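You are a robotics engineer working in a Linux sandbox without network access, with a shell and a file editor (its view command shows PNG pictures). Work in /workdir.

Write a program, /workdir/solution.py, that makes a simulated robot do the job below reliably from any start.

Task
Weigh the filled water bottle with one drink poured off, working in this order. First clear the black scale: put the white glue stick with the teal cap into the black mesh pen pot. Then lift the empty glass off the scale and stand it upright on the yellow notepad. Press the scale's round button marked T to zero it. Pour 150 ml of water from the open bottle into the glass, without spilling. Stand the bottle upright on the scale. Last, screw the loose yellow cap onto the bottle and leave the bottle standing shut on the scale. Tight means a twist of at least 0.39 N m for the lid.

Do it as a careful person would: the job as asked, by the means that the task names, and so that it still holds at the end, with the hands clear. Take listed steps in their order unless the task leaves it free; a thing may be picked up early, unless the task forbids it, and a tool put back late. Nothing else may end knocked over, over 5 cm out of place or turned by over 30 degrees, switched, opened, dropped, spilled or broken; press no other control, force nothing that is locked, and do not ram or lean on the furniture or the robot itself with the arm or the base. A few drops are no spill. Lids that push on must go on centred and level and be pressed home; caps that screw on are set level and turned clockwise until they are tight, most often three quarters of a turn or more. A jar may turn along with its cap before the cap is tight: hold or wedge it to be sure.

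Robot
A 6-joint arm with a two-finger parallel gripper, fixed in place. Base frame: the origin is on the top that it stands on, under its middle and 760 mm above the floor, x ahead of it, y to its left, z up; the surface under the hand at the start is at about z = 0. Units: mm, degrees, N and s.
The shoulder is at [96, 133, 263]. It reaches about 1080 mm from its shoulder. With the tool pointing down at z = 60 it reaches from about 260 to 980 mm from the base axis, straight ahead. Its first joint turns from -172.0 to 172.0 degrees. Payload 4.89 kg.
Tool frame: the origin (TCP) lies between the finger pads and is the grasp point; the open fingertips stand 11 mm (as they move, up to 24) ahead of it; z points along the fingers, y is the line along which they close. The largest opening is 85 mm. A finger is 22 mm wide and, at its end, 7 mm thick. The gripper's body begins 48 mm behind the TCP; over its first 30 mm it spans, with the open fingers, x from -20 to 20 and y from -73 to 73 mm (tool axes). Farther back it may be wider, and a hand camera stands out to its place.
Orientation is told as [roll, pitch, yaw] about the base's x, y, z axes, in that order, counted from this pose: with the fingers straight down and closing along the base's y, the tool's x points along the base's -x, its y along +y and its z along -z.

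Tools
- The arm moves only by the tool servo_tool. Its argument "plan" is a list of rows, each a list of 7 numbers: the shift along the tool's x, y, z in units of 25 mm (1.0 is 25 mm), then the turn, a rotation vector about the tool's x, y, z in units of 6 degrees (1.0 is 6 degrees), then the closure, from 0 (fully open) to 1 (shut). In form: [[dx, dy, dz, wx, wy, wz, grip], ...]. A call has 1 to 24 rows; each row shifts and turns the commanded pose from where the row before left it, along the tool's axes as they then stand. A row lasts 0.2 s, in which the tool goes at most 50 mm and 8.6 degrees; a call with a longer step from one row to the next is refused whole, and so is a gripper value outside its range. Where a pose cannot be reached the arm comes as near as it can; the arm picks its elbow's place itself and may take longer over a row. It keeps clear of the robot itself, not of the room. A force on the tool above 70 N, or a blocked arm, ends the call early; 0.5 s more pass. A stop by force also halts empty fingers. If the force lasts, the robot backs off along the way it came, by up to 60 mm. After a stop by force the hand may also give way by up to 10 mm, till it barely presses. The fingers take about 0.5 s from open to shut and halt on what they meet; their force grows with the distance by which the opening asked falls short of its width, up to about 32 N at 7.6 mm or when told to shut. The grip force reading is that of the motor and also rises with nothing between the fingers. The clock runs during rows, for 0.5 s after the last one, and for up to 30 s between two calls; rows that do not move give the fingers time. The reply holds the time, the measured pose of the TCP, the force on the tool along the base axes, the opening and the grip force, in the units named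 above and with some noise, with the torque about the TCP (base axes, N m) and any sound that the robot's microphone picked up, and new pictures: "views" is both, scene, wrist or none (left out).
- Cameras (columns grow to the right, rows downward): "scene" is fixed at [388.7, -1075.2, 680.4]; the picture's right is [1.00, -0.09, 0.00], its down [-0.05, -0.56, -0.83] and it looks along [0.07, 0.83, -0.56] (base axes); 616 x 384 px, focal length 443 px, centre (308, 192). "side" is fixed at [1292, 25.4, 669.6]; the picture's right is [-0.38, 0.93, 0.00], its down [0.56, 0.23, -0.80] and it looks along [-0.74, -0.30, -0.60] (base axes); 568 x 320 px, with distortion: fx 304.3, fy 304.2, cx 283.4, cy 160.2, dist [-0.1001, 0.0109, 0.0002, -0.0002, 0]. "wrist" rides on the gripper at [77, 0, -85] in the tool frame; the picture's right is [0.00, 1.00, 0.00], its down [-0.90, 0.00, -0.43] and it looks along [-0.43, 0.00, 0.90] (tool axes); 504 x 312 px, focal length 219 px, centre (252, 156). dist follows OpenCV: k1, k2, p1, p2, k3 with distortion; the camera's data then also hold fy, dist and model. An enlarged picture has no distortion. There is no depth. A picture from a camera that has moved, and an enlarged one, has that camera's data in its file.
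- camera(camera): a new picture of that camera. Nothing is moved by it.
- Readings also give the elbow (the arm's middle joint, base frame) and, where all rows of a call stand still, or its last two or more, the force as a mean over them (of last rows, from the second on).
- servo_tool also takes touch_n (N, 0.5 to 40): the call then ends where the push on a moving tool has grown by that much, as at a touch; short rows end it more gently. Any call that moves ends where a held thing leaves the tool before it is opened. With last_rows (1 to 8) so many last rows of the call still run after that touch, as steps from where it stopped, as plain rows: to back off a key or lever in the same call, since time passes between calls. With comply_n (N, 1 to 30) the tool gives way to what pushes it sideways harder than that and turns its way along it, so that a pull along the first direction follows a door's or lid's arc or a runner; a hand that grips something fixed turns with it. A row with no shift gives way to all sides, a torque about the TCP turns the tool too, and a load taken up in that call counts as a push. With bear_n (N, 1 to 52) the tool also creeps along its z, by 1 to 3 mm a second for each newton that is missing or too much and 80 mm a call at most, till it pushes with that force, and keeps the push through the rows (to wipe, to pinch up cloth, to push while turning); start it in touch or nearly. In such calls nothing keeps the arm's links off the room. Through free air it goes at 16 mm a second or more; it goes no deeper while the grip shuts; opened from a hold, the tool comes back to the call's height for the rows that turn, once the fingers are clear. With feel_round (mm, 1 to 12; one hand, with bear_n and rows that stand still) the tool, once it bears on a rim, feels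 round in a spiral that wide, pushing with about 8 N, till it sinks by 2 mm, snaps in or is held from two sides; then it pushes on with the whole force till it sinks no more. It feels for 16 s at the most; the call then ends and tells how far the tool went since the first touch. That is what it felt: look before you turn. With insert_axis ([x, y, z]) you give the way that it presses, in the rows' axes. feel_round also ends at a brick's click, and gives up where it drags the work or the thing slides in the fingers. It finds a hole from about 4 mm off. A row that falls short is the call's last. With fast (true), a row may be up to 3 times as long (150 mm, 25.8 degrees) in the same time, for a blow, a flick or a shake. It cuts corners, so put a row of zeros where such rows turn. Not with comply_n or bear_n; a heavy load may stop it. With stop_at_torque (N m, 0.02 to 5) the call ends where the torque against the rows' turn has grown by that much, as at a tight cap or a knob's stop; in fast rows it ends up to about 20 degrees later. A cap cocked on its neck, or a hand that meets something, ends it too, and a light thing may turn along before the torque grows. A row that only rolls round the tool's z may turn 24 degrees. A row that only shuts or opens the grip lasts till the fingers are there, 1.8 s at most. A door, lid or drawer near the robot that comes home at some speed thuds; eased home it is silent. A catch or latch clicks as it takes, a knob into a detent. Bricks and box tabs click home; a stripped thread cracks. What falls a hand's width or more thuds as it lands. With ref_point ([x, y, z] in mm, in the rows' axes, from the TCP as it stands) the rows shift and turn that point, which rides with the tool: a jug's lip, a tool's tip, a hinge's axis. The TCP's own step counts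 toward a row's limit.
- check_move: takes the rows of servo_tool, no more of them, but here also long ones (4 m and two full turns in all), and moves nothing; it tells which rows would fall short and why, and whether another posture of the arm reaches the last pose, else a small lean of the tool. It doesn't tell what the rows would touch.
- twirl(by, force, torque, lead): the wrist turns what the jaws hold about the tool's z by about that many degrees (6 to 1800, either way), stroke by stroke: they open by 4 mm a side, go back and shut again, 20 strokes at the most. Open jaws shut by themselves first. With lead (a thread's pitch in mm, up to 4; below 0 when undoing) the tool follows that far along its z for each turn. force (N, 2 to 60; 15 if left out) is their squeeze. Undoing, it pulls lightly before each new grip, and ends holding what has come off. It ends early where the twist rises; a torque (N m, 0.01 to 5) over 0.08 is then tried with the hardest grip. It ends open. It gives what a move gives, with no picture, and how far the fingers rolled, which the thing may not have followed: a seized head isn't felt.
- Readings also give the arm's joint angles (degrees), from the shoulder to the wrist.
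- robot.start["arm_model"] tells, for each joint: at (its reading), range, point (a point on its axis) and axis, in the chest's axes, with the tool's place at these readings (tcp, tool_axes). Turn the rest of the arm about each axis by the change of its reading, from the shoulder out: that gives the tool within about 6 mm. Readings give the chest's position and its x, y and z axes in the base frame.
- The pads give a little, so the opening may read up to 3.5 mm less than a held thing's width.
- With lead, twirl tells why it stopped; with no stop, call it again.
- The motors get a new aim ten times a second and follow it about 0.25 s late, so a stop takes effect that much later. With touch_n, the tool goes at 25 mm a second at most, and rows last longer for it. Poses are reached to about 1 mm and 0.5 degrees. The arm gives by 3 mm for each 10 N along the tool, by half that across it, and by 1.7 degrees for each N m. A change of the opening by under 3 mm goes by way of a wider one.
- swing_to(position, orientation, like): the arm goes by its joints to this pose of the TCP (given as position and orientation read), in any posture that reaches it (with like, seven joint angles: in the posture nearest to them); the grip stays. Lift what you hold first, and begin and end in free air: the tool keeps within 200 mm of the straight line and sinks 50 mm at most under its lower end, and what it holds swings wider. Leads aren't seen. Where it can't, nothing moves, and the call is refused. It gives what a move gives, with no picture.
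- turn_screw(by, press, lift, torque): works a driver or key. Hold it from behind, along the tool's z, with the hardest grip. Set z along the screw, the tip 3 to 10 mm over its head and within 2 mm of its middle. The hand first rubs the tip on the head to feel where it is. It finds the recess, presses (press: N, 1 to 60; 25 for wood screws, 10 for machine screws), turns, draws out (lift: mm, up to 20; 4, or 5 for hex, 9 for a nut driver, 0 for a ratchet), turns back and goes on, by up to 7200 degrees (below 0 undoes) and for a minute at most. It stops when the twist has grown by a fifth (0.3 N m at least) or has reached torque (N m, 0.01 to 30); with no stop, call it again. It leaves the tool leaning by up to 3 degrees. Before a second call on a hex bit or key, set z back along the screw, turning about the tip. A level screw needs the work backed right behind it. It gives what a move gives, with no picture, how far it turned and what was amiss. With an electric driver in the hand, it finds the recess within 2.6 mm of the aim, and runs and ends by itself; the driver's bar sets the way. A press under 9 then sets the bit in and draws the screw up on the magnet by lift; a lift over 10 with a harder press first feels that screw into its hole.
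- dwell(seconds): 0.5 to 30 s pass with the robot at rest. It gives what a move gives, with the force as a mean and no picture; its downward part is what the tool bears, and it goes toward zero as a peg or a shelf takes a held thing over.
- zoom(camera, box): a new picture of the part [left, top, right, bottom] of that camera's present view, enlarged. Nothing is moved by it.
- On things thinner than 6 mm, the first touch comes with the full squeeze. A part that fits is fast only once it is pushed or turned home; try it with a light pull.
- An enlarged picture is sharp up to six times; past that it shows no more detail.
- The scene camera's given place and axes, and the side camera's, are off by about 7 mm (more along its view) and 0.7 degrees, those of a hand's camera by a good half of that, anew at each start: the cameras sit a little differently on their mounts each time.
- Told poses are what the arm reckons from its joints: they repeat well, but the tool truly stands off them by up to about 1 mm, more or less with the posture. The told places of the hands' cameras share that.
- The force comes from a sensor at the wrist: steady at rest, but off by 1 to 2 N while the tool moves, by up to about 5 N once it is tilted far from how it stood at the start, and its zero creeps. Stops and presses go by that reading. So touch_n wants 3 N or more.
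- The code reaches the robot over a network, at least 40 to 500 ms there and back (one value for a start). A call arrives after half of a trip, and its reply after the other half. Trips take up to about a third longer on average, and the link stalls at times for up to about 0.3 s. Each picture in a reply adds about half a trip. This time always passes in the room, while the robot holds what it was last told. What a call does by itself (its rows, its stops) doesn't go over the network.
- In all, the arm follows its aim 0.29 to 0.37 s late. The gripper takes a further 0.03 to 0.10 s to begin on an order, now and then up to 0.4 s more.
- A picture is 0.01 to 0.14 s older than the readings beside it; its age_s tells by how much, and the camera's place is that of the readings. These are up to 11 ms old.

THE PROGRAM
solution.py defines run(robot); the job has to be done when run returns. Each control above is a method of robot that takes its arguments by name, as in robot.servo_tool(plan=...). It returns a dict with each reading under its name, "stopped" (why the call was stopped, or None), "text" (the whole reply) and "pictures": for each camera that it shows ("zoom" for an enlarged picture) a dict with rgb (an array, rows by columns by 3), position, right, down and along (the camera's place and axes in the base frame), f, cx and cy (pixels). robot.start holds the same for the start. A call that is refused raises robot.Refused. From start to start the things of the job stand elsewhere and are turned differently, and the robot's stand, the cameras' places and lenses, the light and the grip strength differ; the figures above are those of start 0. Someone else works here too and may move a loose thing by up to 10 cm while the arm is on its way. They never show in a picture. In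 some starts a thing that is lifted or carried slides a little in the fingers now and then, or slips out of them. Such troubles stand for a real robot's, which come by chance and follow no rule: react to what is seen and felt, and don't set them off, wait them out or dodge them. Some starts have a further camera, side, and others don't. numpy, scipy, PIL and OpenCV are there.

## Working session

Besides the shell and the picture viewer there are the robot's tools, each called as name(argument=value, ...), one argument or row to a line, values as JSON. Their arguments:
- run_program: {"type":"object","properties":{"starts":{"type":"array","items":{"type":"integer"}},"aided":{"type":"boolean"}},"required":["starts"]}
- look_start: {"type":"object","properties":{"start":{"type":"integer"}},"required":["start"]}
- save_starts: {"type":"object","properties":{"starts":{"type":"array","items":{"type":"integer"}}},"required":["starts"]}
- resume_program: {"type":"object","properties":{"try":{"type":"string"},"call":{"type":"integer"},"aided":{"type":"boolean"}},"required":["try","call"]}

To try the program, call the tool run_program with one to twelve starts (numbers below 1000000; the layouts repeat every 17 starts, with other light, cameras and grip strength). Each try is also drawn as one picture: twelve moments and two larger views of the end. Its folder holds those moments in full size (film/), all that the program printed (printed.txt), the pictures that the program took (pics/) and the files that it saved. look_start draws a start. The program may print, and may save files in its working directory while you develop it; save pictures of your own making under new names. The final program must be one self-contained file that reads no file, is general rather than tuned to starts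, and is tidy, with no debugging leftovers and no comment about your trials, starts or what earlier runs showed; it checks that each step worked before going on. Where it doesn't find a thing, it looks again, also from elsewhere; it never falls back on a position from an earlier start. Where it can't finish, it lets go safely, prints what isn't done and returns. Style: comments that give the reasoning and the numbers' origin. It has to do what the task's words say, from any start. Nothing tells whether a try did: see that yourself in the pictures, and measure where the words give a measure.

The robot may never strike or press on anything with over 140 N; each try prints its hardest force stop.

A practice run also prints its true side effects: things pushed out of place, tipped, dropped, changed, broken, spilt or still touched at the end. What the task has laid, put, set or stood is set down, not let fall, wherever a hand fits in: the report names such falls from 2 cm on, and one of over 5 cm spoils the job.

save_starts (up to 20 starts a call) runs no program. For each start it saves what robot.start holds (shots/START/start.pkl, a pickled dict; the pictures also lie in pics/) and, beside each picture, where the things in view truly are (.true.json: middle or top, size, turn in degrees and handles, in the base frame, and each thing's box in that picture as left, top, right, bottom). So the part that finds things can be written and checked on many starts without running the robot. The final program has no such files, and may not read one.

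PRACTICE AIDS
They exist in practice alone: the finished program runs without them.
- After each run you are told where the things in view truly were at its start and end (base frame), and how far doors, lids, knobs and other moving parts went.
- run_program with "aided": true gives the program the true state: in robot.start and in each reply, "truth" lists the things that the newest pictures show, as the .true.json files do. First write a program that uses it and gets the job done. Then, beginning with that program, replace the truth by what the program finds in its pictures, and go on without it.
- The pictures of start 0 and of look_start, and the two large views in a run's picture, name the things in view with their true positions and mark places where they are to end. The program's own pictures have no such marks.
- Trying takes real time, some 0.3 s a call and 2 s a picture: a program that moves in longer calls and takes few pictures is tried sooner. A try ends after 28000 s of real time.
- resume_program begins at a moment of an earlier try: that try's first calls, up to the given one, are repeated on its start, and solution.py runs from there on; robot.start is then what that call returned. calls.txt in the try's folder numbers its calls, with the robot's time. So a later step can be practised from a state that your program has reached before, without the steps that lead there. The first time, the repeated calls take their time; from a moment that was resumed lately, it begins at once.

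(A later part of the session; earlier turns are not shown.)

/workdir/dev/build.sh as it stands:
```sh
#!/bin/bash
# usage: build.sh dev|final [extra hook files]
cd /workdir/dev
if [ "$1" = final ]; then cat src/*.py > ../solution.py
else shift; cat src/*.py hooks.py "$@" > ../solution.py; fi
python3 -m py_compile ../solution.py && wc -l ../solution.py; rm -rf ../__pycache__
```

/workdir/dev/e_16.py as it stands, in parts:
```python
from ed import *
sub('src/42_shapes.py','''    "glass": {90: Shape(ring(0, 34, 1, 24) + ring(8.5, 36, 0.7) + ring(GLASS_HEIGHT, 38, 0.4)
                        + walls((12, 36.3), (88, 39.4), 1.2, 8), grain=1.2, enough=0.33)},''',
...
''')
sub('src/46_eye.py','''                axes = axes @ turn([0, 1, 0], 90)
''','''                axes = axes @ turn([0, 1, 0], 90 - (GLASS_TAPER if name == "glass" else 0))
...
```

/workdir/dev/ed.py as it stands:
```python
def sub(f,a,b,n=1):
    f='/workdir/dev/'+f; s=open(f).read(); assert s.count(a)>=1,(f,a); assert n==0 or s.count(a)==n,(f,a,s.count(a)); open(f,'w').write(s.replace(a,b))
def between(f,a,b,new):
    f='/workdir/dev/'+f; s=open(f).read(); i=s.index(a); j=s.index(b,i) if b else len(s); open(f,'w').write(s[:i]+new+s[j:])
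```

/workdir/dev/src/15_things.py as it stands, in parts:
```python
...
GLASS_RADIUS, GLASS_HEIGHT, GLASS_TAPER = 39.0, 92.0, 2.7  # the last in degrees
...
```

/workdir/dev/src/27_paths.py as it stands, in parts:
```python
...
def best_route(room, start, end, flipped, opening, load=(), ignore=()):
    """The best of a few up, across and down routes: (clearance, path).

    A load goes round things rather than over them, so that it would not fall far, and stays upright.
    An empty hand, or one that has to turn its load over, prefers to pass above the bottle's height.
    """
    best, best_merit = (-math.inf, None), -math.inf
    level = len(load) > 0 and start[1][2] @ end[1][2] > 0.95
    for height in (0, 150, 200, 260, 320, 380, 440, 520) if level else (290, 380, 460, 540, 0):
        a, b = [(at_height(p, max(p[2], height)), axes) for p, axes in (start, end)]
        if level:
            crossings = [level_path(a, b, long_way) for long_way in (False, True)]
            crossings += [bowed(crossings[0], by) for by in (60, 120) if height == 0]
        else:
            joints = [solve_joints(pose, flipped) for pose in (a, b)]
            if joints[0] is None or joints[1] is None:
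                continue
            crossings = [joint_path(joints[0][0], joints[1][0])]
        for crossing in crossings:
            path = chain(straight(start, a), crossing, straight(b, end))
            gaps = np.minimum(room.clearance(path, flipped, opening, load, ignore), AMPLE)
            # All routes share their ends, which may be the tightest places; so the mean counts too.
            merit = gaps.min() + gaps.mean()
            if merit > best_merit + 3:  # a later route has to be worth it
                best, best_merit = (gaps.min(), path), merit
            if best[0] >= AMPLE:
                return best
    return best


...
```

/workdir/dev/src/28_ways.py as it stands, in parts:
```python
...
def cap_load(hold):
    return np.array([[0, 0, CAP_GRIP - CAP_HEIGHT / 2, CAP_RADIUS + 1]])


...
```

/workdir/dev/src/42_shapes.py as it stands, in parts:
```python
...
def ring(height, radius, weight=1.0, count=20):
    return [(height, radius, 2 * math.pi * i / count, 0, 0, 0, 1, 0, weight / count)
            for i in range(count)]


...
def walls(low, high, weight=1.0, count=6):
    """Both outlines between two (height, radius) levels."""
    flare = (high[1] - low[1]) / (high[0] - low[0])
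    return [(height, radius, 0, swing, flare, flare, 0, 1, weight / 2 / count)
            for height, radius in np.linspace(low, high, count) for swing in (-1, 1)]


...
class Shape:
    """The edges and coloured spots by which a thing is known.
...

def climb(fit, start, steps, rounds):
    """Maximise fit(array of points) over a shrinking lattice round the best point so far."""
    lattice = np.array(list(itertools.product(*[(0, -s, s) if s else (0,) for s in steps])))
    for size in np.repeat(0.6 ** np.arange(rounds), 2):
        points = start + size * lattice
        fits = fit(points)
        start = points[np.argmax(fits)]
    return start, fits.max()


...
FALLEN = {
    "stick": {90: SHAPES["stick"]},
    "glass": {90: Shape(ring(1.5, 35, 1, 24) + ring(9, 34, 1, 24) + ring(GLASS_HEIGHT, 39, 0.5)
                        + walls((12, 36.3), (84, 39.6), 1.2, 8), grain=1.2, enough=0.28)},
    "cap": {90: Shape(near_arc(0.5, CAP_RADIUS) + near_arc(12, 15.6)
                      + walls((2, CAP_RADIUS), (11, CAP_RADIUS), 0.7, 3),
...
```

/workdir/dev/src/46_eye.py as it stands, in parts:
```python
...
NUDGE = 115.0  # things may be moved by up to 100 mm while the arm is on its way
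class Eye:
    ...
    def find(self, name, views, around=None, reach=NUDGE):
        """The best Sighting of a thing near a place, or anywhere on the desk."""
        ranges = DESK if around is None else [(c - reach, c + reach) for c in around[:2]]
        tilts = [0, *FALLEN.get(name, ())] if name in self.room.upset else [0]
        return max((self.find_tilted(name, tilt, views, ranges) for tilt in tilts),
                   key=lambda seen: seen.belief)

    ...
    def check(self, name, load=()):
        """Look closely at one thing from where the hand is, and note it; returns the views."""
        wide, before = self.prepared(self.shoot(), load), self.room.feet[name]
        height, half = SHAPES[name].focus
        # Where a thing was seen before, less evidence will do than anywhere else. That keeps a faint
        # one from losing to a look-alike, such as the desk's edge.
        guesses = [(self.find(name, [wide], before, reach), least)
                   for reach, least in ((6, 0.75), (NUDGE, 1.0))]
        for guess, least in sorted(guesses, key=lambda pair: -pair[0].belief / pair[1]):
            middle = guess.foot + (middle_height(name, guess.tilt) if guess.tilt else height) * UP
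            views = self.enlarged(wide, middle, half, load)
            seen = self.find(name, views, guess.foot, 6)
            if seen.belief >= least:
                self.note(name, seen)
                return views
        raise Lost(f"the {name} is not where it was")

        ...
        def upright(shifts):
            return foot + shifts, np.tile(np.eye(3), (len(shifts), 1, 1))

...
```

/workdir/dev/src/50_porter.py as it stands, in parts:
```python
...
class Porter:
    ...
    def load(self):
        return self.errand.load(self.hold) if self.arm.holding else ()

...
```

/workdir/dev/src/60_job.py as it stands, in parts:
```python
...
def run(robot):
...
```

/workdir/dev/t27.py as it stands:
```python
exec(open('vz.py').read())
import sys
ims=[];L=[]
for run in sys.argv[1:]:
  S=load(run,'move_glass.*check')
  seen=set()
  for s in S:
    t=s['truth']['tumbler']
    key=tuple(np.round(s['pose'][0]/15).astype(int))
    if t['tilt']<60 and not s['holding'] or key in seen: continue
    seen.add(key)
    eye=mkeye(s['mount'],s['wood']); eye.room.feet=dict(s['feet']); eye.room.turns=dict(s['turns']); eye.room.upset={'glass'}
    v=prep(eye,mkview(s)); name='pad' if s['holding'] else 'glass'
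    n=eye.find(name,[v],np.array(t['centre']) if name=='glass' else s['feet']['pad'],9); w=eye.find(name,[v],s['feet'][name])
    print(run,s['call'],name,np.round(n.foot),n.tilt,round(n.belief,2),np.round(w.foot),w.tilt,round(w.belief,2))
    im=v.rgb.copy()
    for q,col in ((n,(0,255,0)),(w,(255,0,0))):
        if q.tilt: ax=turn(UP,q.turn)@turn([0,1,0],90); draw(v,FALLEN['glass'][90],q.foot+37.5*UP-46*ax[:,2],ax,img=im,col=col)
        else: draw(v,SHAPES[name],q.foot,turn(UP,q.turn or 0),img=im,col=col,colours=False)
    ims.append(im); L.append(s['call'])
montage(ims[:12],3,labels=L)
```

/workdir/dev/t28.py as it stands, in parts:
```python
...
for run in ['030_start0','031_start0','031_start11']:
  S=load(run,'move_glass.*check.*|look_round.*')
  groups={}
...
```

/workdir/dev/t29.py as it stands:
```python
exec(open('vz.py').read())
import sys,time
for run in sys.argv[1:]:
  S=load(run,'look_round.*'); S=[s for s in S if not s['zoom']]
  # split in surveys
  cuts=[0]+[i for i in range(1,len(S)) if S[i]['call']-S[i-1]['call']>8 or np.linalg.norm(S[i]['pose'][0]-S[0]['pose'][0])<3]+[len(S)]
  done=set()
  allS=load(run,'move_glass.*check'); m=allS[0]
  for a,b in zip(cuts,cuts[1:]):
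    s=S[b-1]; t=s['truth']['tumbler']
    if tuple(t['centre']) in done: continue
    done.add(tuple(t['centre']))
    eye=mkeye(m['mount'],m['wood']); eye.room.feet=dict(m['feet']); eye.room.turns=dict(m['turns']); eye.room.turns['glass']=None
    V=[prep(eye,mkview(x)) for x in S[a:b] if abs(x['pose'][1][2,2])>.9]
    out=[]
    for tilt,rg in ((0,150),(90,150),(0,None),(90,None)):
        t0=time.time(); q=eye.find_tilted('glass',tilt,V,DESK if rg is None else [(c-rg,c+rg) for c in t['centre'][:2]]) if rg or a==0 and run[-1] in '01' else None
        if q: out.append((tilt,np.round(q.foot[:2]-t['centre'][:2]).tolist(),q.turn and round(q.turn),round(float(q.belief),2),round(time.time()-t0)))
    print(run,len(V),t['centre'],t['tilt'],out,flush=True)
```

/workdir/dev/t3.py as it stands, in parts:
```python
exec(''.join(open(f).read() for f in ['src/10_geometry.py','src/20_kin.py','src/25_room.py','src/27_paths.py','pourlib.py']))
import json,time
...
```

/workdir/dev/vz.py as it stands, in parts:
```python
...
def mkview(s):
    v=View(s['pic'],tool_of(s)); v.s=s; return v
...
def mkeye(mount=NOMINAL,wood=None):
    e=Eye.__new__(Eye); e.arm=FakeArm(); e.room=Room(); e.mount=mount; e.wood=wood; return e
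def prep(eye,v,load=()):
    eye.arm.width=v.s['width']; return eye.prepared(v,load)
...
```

run_program(
  starts=[0,1,3,5,8,15],
  aided=true,
)

```text
start 0: the program ran to its end; ended at 305 s after 178 calls; force stops 0; side effects: none; picture: runs/032_start0/film.png
truly, at the start (base frame, mm): glue stick middle [608.0, -277.0, 67.0], turned 17.0 degrees; empty pen pot middle [916.0, -439.0, 49.0], turned -174.0 degrees; tumbler middle [679.0, -415.0, 64.0], turned -112.0 degrees; small notepad middle [880.0, -228.0, 4.0], turned 179.0 degrees; kitchen scale tare button middle [705.0, -451.0, 19.0], slid to -0.0 (shut 0.0, open 2.0); water bottle middle [192.0, -394.0, 107.0], turned 92.0 degrees; kitchen scale pan top [650.0, -347.0, 18.0], turned 0.0 degrees; purple flower stamp middle [421.0, -8.0, 26.0], turned 75.0 degrees; blue moon stamp middle [369.0, 8.0, 26.0], turned 50.0 degrees; orange sun stamp middle [317.0, -8.0, 26.0], turned 25.0 degrees; thank you stamp middle [465.0, -120.0, 35.0], turned -27.0 degrees; stamp tray middle [370.0, 0.0, 9.0], turned 0.0 degrees; yellow star stamp middle [265.0, 8.0, 26.0], turned 0.0 degrees
truly, at the end (base frame, mm): glue stick middle [916.0, -437.0, 53.0], turned 23.0 degrees; empty pen pot middle [916.0, -439.0, 49.0], turned -174.0 degrees; tumbler middle [880.0, -217.0, 54.0], turned -108.0 degrees; small notepad middle [880.0, -228.0, 4.0], turned 179.0 degrees; kitchen scale tare button middle [705.0, -451.0, 19.0], slid to -0.0 (shut 0.0, open 2.0); water bottle middle [192.0, -394.0, 107.0], turned 92.0 degrees; kitchen scale pan top [650.0, -347.0, 18.0], turned 0.0 degrees; sticky notes middle [1000.0, -185.0, 5.0], turned -17.0 degrees; spray bottle trigger middle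 [1172.0, -102.0, 225.0], turned to -0.0 degrees (shut 0.0, open 20.0); blank sheet middle [675.0, -85.0, 0.0], its own corners [[570.0, -233.0, 0.0], [780.0, -234.0, 0.0], [780.0, 63.0, 0.0], [570.0, 63.0, 0.0]], 100% lying open; sponge middle [1150.0, -190.0, 16.0]; kitchen scale middle [650.0, -365.0, 9.0], turned 0.0 degrees; desk lamp middle [1031.0, 50.0, 228.0], turned -55.0 degrees; spray bottle middle [1190.0, -70.0, 135.0], turned 60.0 degrees; desk lamp switch middle [1116.0, 53.0, 22.0], slid to -0.0 (shut 0.0, open 2.0)
truly, parts that move: kitchen scale tare button slides from 0 (shut) to 2 (open) mm: -0 at the start, -0 to -0 on the way, -0 at the end; spray bottle trigger turns from 0 (shut) to 20 (open) degrees: -0 at the start, -0 to -0 on the way, -0 at the end; desk lamp switch slides from 0 (shut) to 2 (open) mm: -0 at the start, -0 to -0 on the way, -0 at the end
Trouble: what was held has left the fingers
Trouble: the glass does not stand in the middle of the pad
Not done: zeroing the scale; pouring 150 ml; the bottle onto the scale; screwing the cap tight

start 1: the program ran to its end; ended at 253 s after 129 calls; force stops 0; side effects: tumbler tipped; picture: runs/032_start1/film.png
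truly, at the start (base frame, mm): glue stick middle [582.0, -413.0, 67.0], turned -108.0 degrees; empty pen pot middle [949.0, -427.0, 49.0], turned 53.0 degrees; tumbler middle [613.0, -329.0, 64.0], turned -73.0 degrees; small notepad middle [875.0, -135.0, 4.0], turned 3.0 degrees; kitchen scale tare button middle [705.0, -451.0, 19.0], slid to -0.0 (shut 0.0, open 2.0); water bottle middle [314.0, -426.0, 107.0], turned 149.0 degrees; kitchen scale pan top [650.0, -347.0, 18.0], turned 0.0 degrees; lid middle [280.0, -340.0, 7.0], turned 0.0 degrees
truly, at the end (base frame, mm): glue stick middle [954.0, -426.0, 53.0], turned -167.0 degrees; empty pen pot middle [949.0, -427.0, 49.0], turned 53.0 degrees; tumbler middle [522.0, -401.0, 45.0], turned -84.0 degrees; small notepad middle [875.0, -135.0, 4.0], turned 3.0 degrees; kitchen scale tare button middle [705.0, -451.0, 19.0], slid to -0.0 (shut 0.0, open 2.0); water bottle middle [314.0, -426.0, 107.0], turned 149.0 degrees; kitchen scale pan top [650.0, -347.0, 18.0], turned 0.0 degrees; bundle of envelopes middle [900.0, 215.0, 7.0], turned 0.0 degrees; desk lamp middle [1031.0, 50.0, 228.0], turned -55.0 degrees; marker pen middle [700.0, 165.0, 9.0], turned -3.0 degrees; pen middle [700.0, 110.0, 5.0], turned 4.0 degrees; desk lamp switch middle [1116.0, 53.0, 22.0], slid to -0.0 (shut 0.0, open 2.0); pencil middle [690.0, 230.0, 4.0], turned 2.0 degrees; desk lamp plug middle [1170.0, 288.0, 140.0], turned 0.0 degrees; desk lamp cord middle [1169.0, 240.0, 28.0]; blank sheet middle [675.0, -85.0, 0.0], its own corners [[570.0, -233.0, 0.0], [780.0, -234.0, 0.0], [780.0, 63.0, 0.0], [570.0, 63.0, 0.0]], 100% lying open
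truly, parts that move: kitchen scale tare button slides from 0 (shut) to 2 (open) mm: -0 at the start, -0 to -0 on the way, -0 at the end; spray bottle trigger turns from 0 (shut) to 20 (open) degrees: -0 at the start, -0 to -0 on the way, -0 at the end; desk lamp switch slides from 0 (shut) to 2 (open) mm: -0 at the start, -0 to -0 on the way, -0 at the end
Trouble: what was held has left the fingers
Trouble: there is no clear way to handle the glass
Trouble: there is no clear route for the arm
Trouble: there is no clear route for the arm
Trouble: there is no clear route for the arm
Trouble: there is no clear route for the arm
Trouble: there is no clear route for the arm
Trouble: there is no clear route for the arm
Trouble: there is no clear route for the arm
Trouble: there is no clear route for the arm
Not done: the glass onto the notepad; zeroing the scale; pouring 150 ml; the bottle onto the scale; screwing the cap tight

start 3: the program ran to its end; ended at 257 s after 129 calls; force stops 0; side effects: none; picture: runs/032_start3/film.png
truly, at the start (base frame, mm): glue stick middle [611.0, -272.0, 67.0], turned 7.0 degrees; empty pen pot middle [997.0, -387.0, 49.0], turned 0.0 degrees; tumbler middle [622.0, -353.0, 64.0], turned 97.0 degrees; small notepad middle [875.0, -135.0, 4.0], turned 3.0 degrees; kitchen scale tare button middle [705.0, -451.0, 19.0], slid to -0.0 (shut 0.0, open 2.0); water bottle middle [174.0, -397.0, 107.0], turned 89.0 degrees; kitchen scale pan top [650.0, -347.0, 18.0], turned 0.0 degrees
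truly, at the end (base frame, mm): glue stick middle [1000.0, -388.0, 53.0], turned 56.0 degrees; empty pen pot middle [997.0, -387.0, 49.0], turned 0.0 degrees; tumbler middle [874.0, -150.0, 54.0], turned 99.0 degrees; small notepad middle [875.0, -135.0, 4.0], turned 3.0 degrees; kitchen scale tare button middle [705.0, -451.0, 19.0], slid to -0.0 (shut 0.0, open 2.0); water bottle middle [174.0, -397.0, 107.0], turned 89.0 degrees; kitchen scale pan top [650.0, -347.0, 18.0], turned 0.0 degrees; blank sheet middle [675.0, -85.0, 0.0], its own corners [[570.0, -233.0, 0.0], [780.0, -234.0, 0.0], [780.0, 63.0, 0.0], [570.0, 63.0, 0.0]], 100% lying open; pen middle [700.0, 110.0, 5.0], turned 4.0 degrees; marker pen middle [700.0, 165.0, 9.0], turned -3.0 degrees; sticky notes middle [1000.0, -185.0, 5.0], turned -17.0 degrees; desk lamp middle [1031.0, 50.0, 228.0], turned -55.0 degrees; thank you stamp middle [465.0, -120.0, 35.0], turned -27.0 degrees; bundle of envelopes middle [900.0, 215.0, 7.0], turned 0.0 degrees; pencil middle [690.0, 230.0, 4.0], turned 2.0 degrees; kitchen scale middle [650.0, -365.0, 9.0], turned 0.0 degrees
truly, parts that move: kitchen scale tare button slides from 0 (shut) to 2 (open) mm: -0 at the start, -0 to -0 on the way, -0 at the end; spray bottle trigger turns from 0 (shut) to 20 (open) degrees: -0 at the start, -0 to -0 on the way, -0 at the end; desk lamp switch slides from 0 (shut) to 2 (open) mm: -0 at the start, -0 to -0 on the way, -0 at the end
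Trouble: what was held has left the fingers
Not done: zeroing the scale; pouring 150 ml; the bottle onto the scale; screwing the cap tight

start 5: the program ran to its end; ended at 379 s after 179 calls; force stops 0; side effects: none; picture: runs/032_start5/film.png
truly, at the start (base frame, mm): glue stick middle [619.0, -375.0, 67.0], turned -166.0 degrees; empty pen pot middle [1059.0, -286.0, 49.0], turned -58.0 degrees; tumbler middle [624.0, -254.0, 64.0], turned -36.0 degrees; small notepad middle [825.0, -85.0, 4.0], turned 3.0 degrees; kitchen scale tare button middle [655.0, -401.0, 19.0], slid to -0.0 (shut 0.0, open 2.0); water bottle middle [445.0, -310.0, 107.0], turned -26.0 degrees; kitchen scale pan top [600.0, -297.0, 18.0], turned 0.0 degrees; thank you stamp middle [415.0, -70.0, 35.0], turned -27.0 degrees; purple flower stamp middle [371.0, 42.0, 26.0], turned 75.0 degrees
truly, at the end (base frame, mm): glue stick middle [1050.0, -288.0, 53.0], turned -177.0 degrees; empty pen pot middle [1058.0, -286.0, 49.0], turned -58.0 degrees; tumbler middle [825.0, -96.0, 54.0], turned -2.0 degrees; small notepad middle [825.0, -85.0, 4.0], turned 3.0 degrees; kitchen scale tare button middle [655.0, -401.0, 19.0], slid to -0.0 (shut 0.0, open 2.0); water bottle middle [445.0, -310.0, 107.0], turned -26.0 degrees; kitchen scale pan top [600.0, -297.0, 18.0], turned 0.0 degrees; blank sheet middle [625.0, -35.0, 0.0], its own corners [[520.0, -183.0, 0.0], [730.0, -184.0, 0.0], [730.0, 113.0, 0.0], [520.0, 113.0, 0.0]], 100% lying open; sticky notes middle [950.0, -135.0, 5.0], turned -17.0 degrees; spray bottle trigger middle [1122.0, -52.0, 225.0], turned to -0.0 degrees (shut 0.0, open 20.0); desk lamp middle [981.0, 100.0, 228.0], turned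 -55.0 degrees; pen middle [650.0, 160.0, 5.0], turned 4.0 degrees; kitchen scale middle [600.0, -315.0, 9.0], turned 0.0 degrees; spray bottle middle [1140.0, -20.0, 135.0], turned 60.0 degrees; sponge middle [1100.0, -140.0, 16.0]; marker pen middle [650.0, 215.0, 9.0], turned -3.0 degrees
truly, parts that move: kitchen scale tare button slides from 0 (shut) to 2 (open) mm: -0 at the start, -0 to -0 on the way, -0 at the end; spray bottle trigger turns from 0 (shut) to 20 (open) degrees: -0 at the start, -0 to -0 on the way, -0 at the end; desk lamp switch slides from 0 (shut) to 2 (open) mm: -0 at the start, -0 to -0 on the way, -0 at the end
Trouble: what was held has left the fingers
Trouble: the glass does not stand in the middle of the pad
Not done: zeroing the scale; pouring 150 ml; the bottle onto the scale; screwing the cap tight

start 8: the program ran to its end; ended at 374 s after 186 calls; force stops 0; side effects: none; picture: runs/032_start8/film.png
truly, at the start (base frame, mm): glue stick middle [671.0, -422.0, 67.0], turned -78.0 degrees; empty pen pot middle [821.0, -384.0, 49.0], turned -142.0 degrees; tumbler middle [629.0, -328.0, 64.0], turned 118.0 degrees; small notepad middle [976.0, -337.0, 4.0], turned 79.0 degrees; kitchen scale tare button middle [705.0, -451.0, 19.0], slid to -0.0 (shut 0.0, open 2.0); water bottle middle [508.0, -466.0, 107.0], turned 18.0 degrees; kitchen scale pan top [650.0, -347.0, 18.0], turned 0.0 degrees; lid middle [280.0, -340.0, 7.0], turned 0.0 degrees; well done stamp middle [460.0, -190.0, 35.0], turned 14.0 degrees; lid of the green ink pad middle [350.0, -165.0, 10.0], turned -3.0 degrees; green ink pad middle [348.0, -165.0, 6.0], turned -3.0 degrees; thank you stamp middle [465.0, -120.0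, 35.0], turned -27.0 degrees; lid of the red ink pad middle [230.0, -160.0, 10.0], turned 4.0 degrees; red ink pad middle [228.0, -160.0, 6.0], turned 4.0 degrees
truly, at the end (base frame, mm): glue stick middle [820.0, -383.0, 53.0], turned -78.0 degrees; empty pen pot middle [821.0, -384.0, 49.0], turned -142.0 degrees; tumbler middle [987.0, -340.0, 54.0], turned 104.0 degrees; small notepad middle [976.0, -337.0, 4.0], turned 79.0 degrees; kitchen scale tare button middle [705.0, -451.0, 19.0], slid to -0.0 (shut 0.0, open 2.0); water bottle middle [508.0, -466.0, 107.0], turned 18.0 degrees; kitchen scale pan top [650.0, -347.0, 18.0], turned 0.0 degrees; sticky notes middle [1000.0, -185.0, 5.0], turned -17.0 degrees; kitchen scale middle [650.0, -365.0, 9.0], turned 0.0 degrees; sponge middle [1150.0, -190.0, 16.0]; blank sheet middle [675.0, -85.0, 0.0], its own corners [[570.0, -233.0, 0.0], [780.0, -234.0, 0.0], [780.0, 63.0, 0.0], [570.0, 63.0, 0.0]], 100% lying open; spray bottle middle [1190.0, -70.0, 135.0], turned 60.0 degrees; desk lamp middle [1031.0, 50.0, 228.0], turned -55.0 degrees
truly, parts that move: kitchen scale tare button slides from 0 (shut) to 2 (open) mm: -0 at the start, -0 to -0 on the way, -0 at the end; spray bottle trigger turns from 0 (shut) to 20 (open) degrees: -0 at the start, -0 to -0 on the way, -0 at the end; desk lamp switch slides from 0 (shut) to 2 (open) mm: -0 at the start, -0 to -0 on the way, -0 at the end
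Trouble: what was held has left the fingers
Trouble: the glass does not stand in the middle of the pad
Not done: zeroing the scale; pouring 150 ml; the bottle onto the scale; screwing the cap tight

start 15: the program ran to its end; ended at 544 s after 314 calls; force stops 0; side effects: tumbler tipped; picture: runs/032_start15/film.png
truly, at the start (base frame, mm): glue stick middle [601.0, -416.0, 67.0], turned 78.0 degrees; empty pen pot middle [810.0, -369.0, 49.0], turned -113.0 degrees; tumbler middle [681.0, -388.0, 64.0], turned 109.0 degrees; small notepad middle [875.0, -135.0, 4.0], turned 3.0 degrees; kitchen scale tare button middle [705.0, -451.0, 19.0], slid to -0.0 (shut 0.0, open 2.0); water bottle middle [357.0, -271.0, 107.0], turned -66.0 degrees; kitchen scale pan top [650.0, -347.0, 18.0], turned 0.0 degrees; lid middle [280.0, -340.0, 7.0], turned 0.0 degrees; well done stamp middle [460.0, -190.0, 35.0], turned 14.0 degrees; lid of the green ink pad middle [350.0, -165.0, 10.0], turned -3.0 degrees; green ink pad middle [348.0, -165.0, 6.0], turned -3.0 degrees; lid of the red ink pad middle [230.0, -160.0, 10.0], turned 4.0 degrees; red ink pad middle [228.0, -160.0, 6.0], turned 4.0 degrees; thank you stamp middle [465.0, -120.0, 35.0], turned -27.0 degrees
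truly, at the end (base frame, mm): glue stick middle [809.0, -369.0, 53.0], turned 53.0 degrees; empty pen pot middle [810.0, -369.0, 49.0], turned -113.0 degrees; tumbler middle [364.0, -453.0, 38.0], turned -19.0 degrees; small notepad middle [875.0, -135.0, 4.0], turned 3.0 degrees; kitchen scale tare button middle [705.0, -451.0, 19.0], slid to -0.0 (shut 0.0, open 2.0); water bottle middle [357.0, -271.0, 107.0], turned -66.0 degrees; kitchen scale pan top [650.0, -347.0, 18.0], turned 0.0 degrees; kitchen scale middle [650.0, -365.0, 9.0], turned 0.0 degrees
truly, parts that move: kitchen scale tare button slides from 0 (shut) to 2 (open) mm: -0 at the start, -0 to -0 on the way, -0 at the end; spray bottle trigger turns from 0 (shut) to 20 (open) degrees: -0 at the start, -0 to -0 on the way, -0 at the end
Trouble: what was held has left the fingers
Trouble: there is no clear way to handle the glass
Trouble: there is no clear way to handle the glass
Trouble: there is no clear way to handle the glass
Trouble: there is no clear way to handle the glass
Trouble: there is no clear way to handle the glass
Trouble: there is no clear way to handle the glass
Trouble: there is no clear way to handle the glass
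Trouble: there is no clear way to handle the glass
Trouble: there is no clear way to handle the glass
Not done: the glass onto the notepad; zeroing the scale; pouring 150 ml; the bottle onto the scale; screwing the cap tight
```

```bash
cd /workdir/dev; for s in 1 15 0 5; do echo == $s; sed -n '/INJECT/,$p' ../runs/032_start$s/log.txt | grep "^#" | grep -v "saw \(scale\|pot\|bottle\|cap\|stick\)" | cut -c1-150 | head -22; done; grep -B8 -m1 "no clear route" ../runs/032_start1/log.txt | cut -c1-200
```

```text
== 1
# INJECT [459.5, -385.0, 0.0] -19.39
# TROUBLE Dropped what was held has left the fingers
# saw pad [875.5, -146.5, 0.0] belief 2.0 err [-0.1, -1.0, 0.0]
# weak glass 11 [365.5, -537.4, 0.0] 0.87
# saw glass [1035.8, 196.0, 0.0] belief 1.29 tilt 90 turn 208.29 err [513.8, 597.0, 21.0]
# plan glass (45, 14.0, 0, 0, False, False, 0) [0, -60] None
# weak glass 1 [1043.1, 206.1, 0.0] 0.64
# saw glass [935.8, 113.6, 0.0] belief 1.34 tilt 90 turn 269.69 err [413.8, 514.6, 21.0]
# plan glass none
# plan glass none
# TROUBLE Trouble there is no clear way to handle the glass
# TROUBLE Trouble there is no clear route for the arm
# TROUBLE Trouble there is no clear route for the arm
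# TROUBLE Trouble there is no clear route for the arm
# TROUBLE Trouble there is no clear route for the arm
# TROUBLE Trouble there is no clear route for the arm
# TROUBLE Trouble there is no clear route for the arm
# TROUBLE Trouble there is no clear route for the arm
# TROUBLE Trouble there is no clear route for the arm
# END {'stick': ([954.0, -426.0, 53.0], 0), 'pot': ([949.0, -427.0, 49.0], 0), 'glass': ([522.0, -401.0, 45.0], 73), 'pad': ([875.0, -135.0, 4.0], 0),
== 15
# INJECT [392.2, -375.8, 0.0] -115.15
# TROUBLE Dropped what was held has left the fingers
# saw pad [875.0, -145.6, 0.0] belief 2.08 err [-0.5, -0.1, 0.0]
# weak glass 11 [425.0, -536.3, 0.0] 0.9
# saw glass [462.8, -23.1, 0.0] belief 1.26 tilt 90 turn 181.22 err [98.8, 429.9, 20.0]
# plan glass none
# plan glass none
# TROUBLE Trouble there is no clear way to handle the glass
# saw pad [874.6, -145.3, 0.0] belief 2.09 err [-0.9, 0.2, 0.0]
# saw glass [463.5, -22.3, 0.0] belief 1.23 tilt 90 turn 181.25 err [99.5, 430.7, 20.0]
# plan glass none
# plan glass none
# TROUBLE Trouble there is no clear way to handle the glass
# saw pad [874.8, -145.2, 0.0] belief 2.08 err [-0.7, 0.3, 0.0]
# saw glass [463.2, -21.4, 0.0] belief 1.27 tilt 90 turn 179.97 err [99.2, 431.6, 20.0]
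# plan glass none
# plan glass none
# TROUBLE Trouble there is no clear way to handle the glass
# saw pad [874.9, -145.6, 0.0] belief 2.08 err [-0.6, -0.1, 0.0]
# saw glass [463.0, -23.2, 0.0] belief 1.23 tilt 90 turn 181.11 err [99.0, 429.8, 20.0]
# plan glass none
# plan glass none
== 0
# INJECT [435.8, -344.3, 0.0] -80.86
# TROUBLE Dropped what was held has left the fingers
# saw pad [879.9, -218.5, 0.0] belief 2.14 err [-0.3, -1.0, 0.0]
# saw glass [459.3, -427.3, 0.0] belief 1.16 tilt 90 turn 281.89 err [-0.7, -1.3, 8.0]
# plan glass (45, 14.0, 0, 0, False, False, 0) [0, -30] None
# saw glass [459.7, -426.7, 0.0] belief 1.85 tilt 90 turn 282.06 err [-0.3, -0.7, 8.0]
# saw glass [459.7, -426.2, 0.0] belief 1.83 tilt 90 turn 281.7 err [-0.3, -0.2, 8.0]
#   held tumbler [10.8, 1.8, 29.4] tilt 20
# saw pad [880.0, -217.8, 0.0] belief 1.54 err [-0.2, -0.3, 0.0]
# touch 5.1
#   moved tumbler [893.0, -223.0, 62.0] -> [916.0, -229.0, 54.0] tilt 0 yaw -108.0
# weak glass 1 [875.8, -226.0, 8.0] 0.26
# saw glass [916.3, -230.1, 8.0] belief 1.82 err [0.3, -1.1, 0.0]
# TROUBLE Trouble the glass does not stand in the middle of the pad
# saw pad [880.5, -219.0, 0.0] belief 1.95 err [0.3, -1.5, 0.0]
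# saw glass [914.8, -229.5, 8.0] belief 1.75 err [-1.2, -0.5, 0.0]
# plan glass (0, 14.0, 0, 0.0, False, False, 0) [-20, -20] None
# saw glass [915.7, -228.9, 8.0] belief 2.2 err [-0.3, 0.1, 0.0]
# saw glass [915.7, -229.3, 8.0] belief 2.3 err [-0.3, -0.3, 0.0]
#   held tumbler [-0.4, 0.4, 32.7] tilt 0
# saw pad [880.2, -217.6, 0.0] belief 1.69 err [-0.0, -0.1, 0.0]
# touch 0.4
== 5
# INJECT [826.4, -385.4, 0.0] -145.93
# TROUBLE Dropped what was held has left the fingers
# saw pad [825.6, -95.7, 0.0] belief 2.02 err [0.1, -0.2, 0.0]
# saw glass [757.6, -423.0, 0.0] belief 1.19 tilt 90 turn 213.96 err [-1.4, 0.0, 19.0]
# plan glass (45, 14.0, 0, 0, False, False, 0) [0, -40] None
# saw glass [758.5, -423.4, 0.0] belief 1.88 tilt 90 turn 212.68 err [-0.5, -0.4, 19.0]
# saw glass [759.1, -422.7, 0.0] belief 1.83 tilt 90 turn 212.97 err [0.1, 0.3, 19.0]
#   held tumbler [-0.2, -1.7, 34.0] tilt 33
# saw pad [825.2, -95.8, 0.0] belief 1.67 err [-0.4, -0.4, 0.0]
# touch 3.1
#   moved tumbler [843.0, -113.0, 65.0] -> [864.0, -144.0, 54.0] tilt 0 yaw -2.0
# weak glass 1 [839.4, -105.6, 8.0] 0.28
# saw glass [862.4, -143.1, 8.0] belief 1.42 err [-1.6, 0.9, 0.0]
# TROUBLE Trouble the glass does not stand in the middle of the pad
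# saw pad [825.7, -95.1, 0.0] belief 1.77 err [0.2, 0.4, 0.0]
# saw glass [863.7, -143.5, 8.0] belief 1.41 err [-0.3, 0.5, 0.0]
# plan glass (15, 14.0, 0, 2.5, False, False, 0) [-20, -20] None
# saw glass [863.9, -144.6, 8.0] belief 1.99 err [-0.1, -0.6, 0.0]
# saw glass [863.5, -144.7, 8.0] belief 1.96 err [-0.5, -0.7, 0.0]
#   held tumbler [8.7, 0.0, 31.4] tilt 0
# saw pad [825.3, -95.5, 0.0] belief 1.53 err [-0.3, -0.0, 0.0]
# touch 0.8
# saw glass [935.8, 113.6, 0.0] belief 1.34 tilt 90 turn 269.69 err [413.8, 514.6, 21.0]
# plan glass none
# plan glass none
# TROUBLE Trouble there is no clear way to handle the glass
108 233.8 sv  1 p 955.7,151.6,97 o -0.2,45,-151.7 F -0.64,-0.64,0.36 M 0.09,-0.02,-0.01 w 84.8 0.1
109 236.9 sv  11 p 899.8,121.4,159.9 o -0.2,45,-151.7 F -0.6,-0.5,0 M 0.09,-0.02,-0.03 w 84.8 0.1
110 picture camera 
111 238.2 sv  1 p 899.9,121.4,160 o -0.2,45,-151.7 F -0.71,-0.62,-0.08 M 0.1,-0.02,-0.01 w 84.8 0.0
# TROUBLE Trouble there is no clear route for the arm
```

```bash
cd /workdir/dev; python3 - <<'E'
from ed import *
sub('src/42_shapes.py','''def climb(fit''','''class TwoPartShape(Shape):
    """A faint shape whose parts must both fit, since a straight edge may pass for either one."""

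    def __init__(self, one, other, **options):
        super().__init__(one, **options)
        self.other = Shape(other)

    def edge_fit(self, *arguments):
        fits = super().edge_fit(*arguments), self.other.edge_fit(*arguments)
        return np.sqrt(np.maximum(fits, 0).prod(axis=0))


def climb(fit''')
between('src/42_shapes.py','''    "glass": {90:''','''    "cap": {90''','''    "glass": {90: TwoPartShape(ring(1.5, 35) + ring(9, 34) + ring(GLASS_HEIGHT, 39, 0.5),
                               walls((12, 36.3), (84, 39.6), count=8), grain=1.2, enough=0.29)},
''')
sub('t29.py',"and run[-1] in '01'","and run[-2:] in ('t0','11','t3')")
sub('t29.py',"for tilt,rg in ((0,150),(90,150),(0,None),(90,None))","for tilt,rg in ((90,9),(90,150),(90,None))")
E
(timeout 570 python3 t29.py 030_start0 031_start0 032_start1 032_start15 032_start0 > a.out 2>&1 & timeout 570 python3 t29.py 031_start11 032_start5 032_start8 032_start3 030_start15 030_start16 > b.out 2>&1; wait); cat a.out b.out
```

```text
030_start0 11 [679.0, -415.0, 64.0] 0 [(90, [10.0, -7.0], 179, 0.81, 1), (90, [9.0, -7.0], 179, 0.81, 11), (90, [-215.0, 393.0], 180, 1.19, 95)]
030_start0 11 [876.0, -363.0, 37.0] 87 [(90, [-2.0, -0.0], 363, 1.63, 0), (90, [-2.0, -0.0], 3, 1.63, 10)]
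031_start0 11 [679.0, -415.0, 64.0] 0 [(90, [10.0, -7.0], 179, 0.83, 1), (90, [10.0, -7.0], 179, 0.83, 10), (90, [-215.0, 393.0], 181, 1.21, 98)]
031_start0 11 [389.0, -447.0, 38.0] 87 [(90, [0.0, 0.0], 222, 1.31, 1), (90, [0.0, 0.0], 222, 1.31, 11)]
032_start1 11 [613.0, -329.0, 64.0] 0 [(90, [-4.0, 5.0], 362, 0.55, 1), (90, [-6.0, 119.0], 360, 0.86, 11)]
032_start1 11 [522.0, -401.0, 45.0] 73 [(90, [7.0, 1.0], 169, 0.75, 1), (90, [84.0, 90.0], -3, 0.8, 11)]
032_start15 11 [681.0, -388.0, 64.0] 0 [(90, [-7.0, -0.0], 96, 0.63, 1), (90, [139.0, -150.0], 266, 0.76, 11)]
032_start15 11 [364.0, -453.0, 38.0] 87 [(90, [0.0, 1.0], 246, 1.13, 1), (90, [0.0, 1.0], 246, 1.13, 11)]
032_start0 11 [679.0, -415.0, 64.0] 0 [(90, [10.0, -7.0], 179, 0.84, 1), (90, [9.0, -7.0], 179, 0.84, 11), (90, [148.0, 587.0], 360, 1.23, 100)]
032_start0 11 [460.0, -426.0, 38.0] 87 [(90, [-1.0, -1.0], 282, 1.19, 1), (90, [-1.0, -1.0], 282, 1.19, 11)]
032_start0 11 [916.0, -229.0, 54.0] 0 [(90, [5.0, 3.0], 26, 0.8, 1), (90, [-56.0, -26.0], 1, 0.96, 11)]
031_start11 11 [619.0, -396.0, 64.0] 0 [(90, [9.0, -3.0], 364, 0.81, 1), (90, [-13.0, 85.0], -2, 0.95, 11), (90, [467.0, 437.0], 185, 1.31, 94)]
031_start11 11 [784.0, -142.0, 38.0] 87 [(90, [0.0, -1.0], 125, 1.29, 0), (90, [0.0, -1.0], 125, 1.29, 10)]
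031_start11 11 [766.0, -126.0, 38.0] 87 [(90, [-1.0, 0.0], 124, 1.25, 0), (90, [-1.0, 1.0], 125, 1.25, 10)]
031_start11 11 [745.0, -108.0, 37.0] 87 [(90, [0.0, -0.0], 124, 1.34, 0), (90, [0.0, -0.0], 124, 1.34, 10)]
031_start11 11 [926.0, -318.0, 54.0] 0 [(90, [7.0, -6.0], 347, 0.7, 0), (90, [-80.0, 13.0], -6, 1.1, 10)]
032_start5 11 [624.0, -254.0, 64.0] 0 [(90, [15.0, 1.0], 186, 0.82, 1), (90, [147.0, 118.0], 368, 0.84, 12)]
032_start5 11 [759.0, -423.0, 38.0] 87 [(90, [-2.0, 0.0], 214, 1.19, 1), (90, [-2.0, 0.0], 214, 1.19, 11)]
032_start5 11 [864.0, -144.0, 54.0] 0 [(90, [2.0, -7.0], 184, 0.71, 1), (90, [73.0, 10.0], 71, 1.02, 11)]
032_start8 11 [629.0, -328.0, 64.0] 0 [(90, [5.0, 5.0], 356, 0.53, 1), (90, [-21.0, 120.0], 1, 0.82, 11)]
032_start8 11 [428.0, -346.0, 38.0] 87 [(90, [2.0, 1.0], 189, 1.2, 1), (90, [2.0, 1.0], 189, 1.2, 11)]
032_start8 11 [1035.0, -368.0, 54.0] 0 [(90, [8.0, 1.0], 363, 0.77, 1), (90, [-79.0, 32.0], 346, 0.91, 11)]
032_start3 11 [622.0, -353.0, 64.0] 0 [(90, [5.0, 3.0], -2, 0.57, 1), (90, [-17.0, -76.0], 360, 0.78, 11), (90, [205.0, 526.0], np.float64(0.0), 1.3, 101)]
032_start3 11 [463.0, -303.0, 38.0] 87 [(90, [0.0, 1.0], 351, 1.09, 1), (90, [-0.0, 1.0], 351, 1.09, 11)]
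030_start15 11 [681.0, -388.0, 64.0] 0 [(90, [11.0, 9.0], 189, 0.62, 1), (90, [139.0, -149.0], 266, 0.75, 11)]
030_start15 11 [876.0, -145.0, 54.0] 0 [(90, [-21.0, -3.0], 196, 0.78, 1), (90, [110.0, -39.0], 70, 1.06, 11)]
030_start16 11 [593.0, -412.0, 64.0] 0 [(90, [9.0, -10.0], 366, 0.61, 1), (90, [-36.0, 102.0], -4, 0.8, 11)]
```

```bash
cd /workdir/dev; sed 's/^import sys,time/import sys,time; FALLEN["glass"][90]=Shape(ring(1.5, 35, 1, 24) + ring(9, 34, 1, 24) + ring(GLASS_HEIGHT, 39, 0.5)+ walls((12, 36.3), (84, 39.6), 1.2, 8), grain=1.2, enough=0.28)/; s/,(90,None))/)/' t29.py > t30.py; (python3 t30.py 032_start15 032_start1 032_start3 032_start8 | grep -v "\] 0 \[" ) & python3 t27.py 031_start0 032_start5 032_start3; wait; python3 - <<'E'
import pickle
S=pickle.load(open('/workdir/runs/032_start15/shots.pkl','rb'))
print([s['feet'].get('glass') for s in S if 'look_round' in s['tag']][18:20])
E
```

```text
031_start0 104 glass [ 389. -447.    0.] 90 1.37 [ 389. -447.    0.] 90 1.37
031_start0 108 glass [ 389. -447.    0.] 90 1.48 [ 389. -447.    0.] 90 1.49
031_start0 149 glass [ 389. -446.    0.] 90 1.29 [ 389. -446.    0.] 90 1.29
031_start0 153 glass [ 389. -447.    0.] 90 1.5 [ 389. -447.    0.] 90 1.5
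031_start0 193 glass [ 389. -446.    0.] 90 1.49 [ 389. -446.    0.] 90 1.49
031_start0 245 glass [ 387. -449.    0.] 90 1.63 [ 387. -449.    0.] 90 1.63
032_start5 105 glass [ 759. -423.    0.] 90 1.57 [ 759. -423.    0.] 90 1.57
032_start5 108 glass [ 759. -423.    0.] 90 1.68 [ 759. -423.    0.] 90 1.68
032_start5 116 pad [825. -96.   0.] 0 1.4 [825. -96.   0.] 0 1.4
032_start5 165 pad [826. -95.   0.] 0 1.36 [826. -95.   0.] 0 1.36
032_start3 104 glass [ 464. -302.    0.] 90 1.55 [ 464. -302.    0.] 90 1.55
032_start3 107 glass [ 465. -302.    0.] 90 1.7 [ 465. -302.    0.] 90 1.7
032_start3 115 pad [ 873. -146.    0.] 0 0.94 [ 873. -146.    0.] 0 0.94
032_start15 11 [364.0, -453.0, 38.0] 87 [(90, [0.0, 1.0], 246, 1.11, 0), (90, [0.0, 1.0], 246, 1.11, 13)]
032_start1 11 [522.0, -401.0, 45.0] 73 [(90, [-3.0, 2.0], 344, 0.75, 1), (90, [-157.0, -136.0], 268, 0.87, 13)]
032_start3 11 [463.0, -303.0, 38.0] 87 [(90, [-0.0, 1.0], -9, 1.05, 1), (90, [-116.0, 130.0], 89, 0.84, 13)]
032_start8 11 [428.0, -346.0, 38.0] 87 [(90, [2.0, 1.0], 189, 1.13, 1), (90, [2.0, 1.0], 189, 1.13, 12)]
[array([ 364.6, -434.8,    0. ]), array([ 364.6, -434.8,    0. ])]
```

```bash
cd /workdir/dev; python3 - <<'E'
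from ed import *
sub('src/42_shapes.py','count=8), grain=1.2, enough=0.29)','count=8), grain=1.2, enough=0.28)')
sub('src/46_eye.py','''        tilts = [0, *FALLEN.get(name, ())] if name in self.room.upset else [0]
''','''        # A lying glass is too faint to be told from all else on the desk, but it does not roll far.
        may_lie = name in self.room.upset and (name != "glass" or around is not None)
        tilts = [0, *FALLEN.get(name, ())] if may_lie else [0]
''')
E
cat > t31.py <<'E'
# replays all close looks of some runs through the new check()
exec(open('vz.py').read())
import sys,collections
for run in sys.argv[1:]:
  S=load(run,'.*check.*'); out=[]
  for i,s in enumerate(S):
    if s['zoom'] or 'tighten' not in s['tag'] and 'screw_cap.arrive' not in s['tag']: continue
    eye=mkeye(s['mount'],s['wood']); eye.room.feet=dict(s['feet']); eye.room.turns=dict(s['turns']); eye.room.tilts=dict(s['tilts'])
    load_=cap_load(None) if s['holding'] else ()
    V=[prep(eye,mkview(x),load_) for x in S[i:i+2] if x is s or x['zoom']]
    q=eye.find('cap',V,s['feet']['bottle'],6); out.append(('open' if s['holding'] else 'shut',round(float(q.belief),2)))
  print(run,out)
E
python3 t31.py 030_start112 030_start2 030_start15 030_start16 027_start110 027_start127; ./build.sh final; python3 lint.py
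```

```text
030_start112 [('open', 0.76), ('shut', 1.83), ('shut', 1.79)]
030_start2 [('open', 0.79), ('shut', 1.79), ('shut', 1.81)]
030_start15 [('open', 0.76), ('shut', 1.78), ('shut', 1.8), ('shut', 1.8)]
030_start16 [('open', 0.73), ('shut', 1.77), ('shut', 1.8)]
027_start110 [('open', 0.71), ('shut', 1.78), ('shut', 1.75)]
027_start127 [('open', 0.71), ('shut', 1.82), ('shut', 1.76)]
1985 ../solution.py
unused run
unused local cap_load hold
line 380 101
line 1463 101
```

```bash
cd /workdir/dev; python3 - <<'E'
from ed import *
sub('src/46_eye.py','''        # Where a thing was seen before, less evidence will do than anywhere else. That keeps a faint
        # one from losing to a look-alike, such as the desk's edge.''','''        # Where a thing was seen before, less evidence will do than anywhere else. That keeps
        # a faint one from losing to a look-alike, such as the desk's edge.''')
sub('src/46_eye.py','((6, 0.75), (NUDGE, 1.0))','((6, 0.85), (NUDGE, 1.0))')
sub('src/27_paths.py','''    A load goes round things rather than over them, so that it would not fall far, and stays upright.
''','''    A load stays upright, and goes round things rather than over them so that it cannot fall far.
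''')
E
./build.sh final; python3 lint.py; cp ../solution.py final_a.py
```

```text
1985 ../solution.py
unused run
unused local cap_load hold
```

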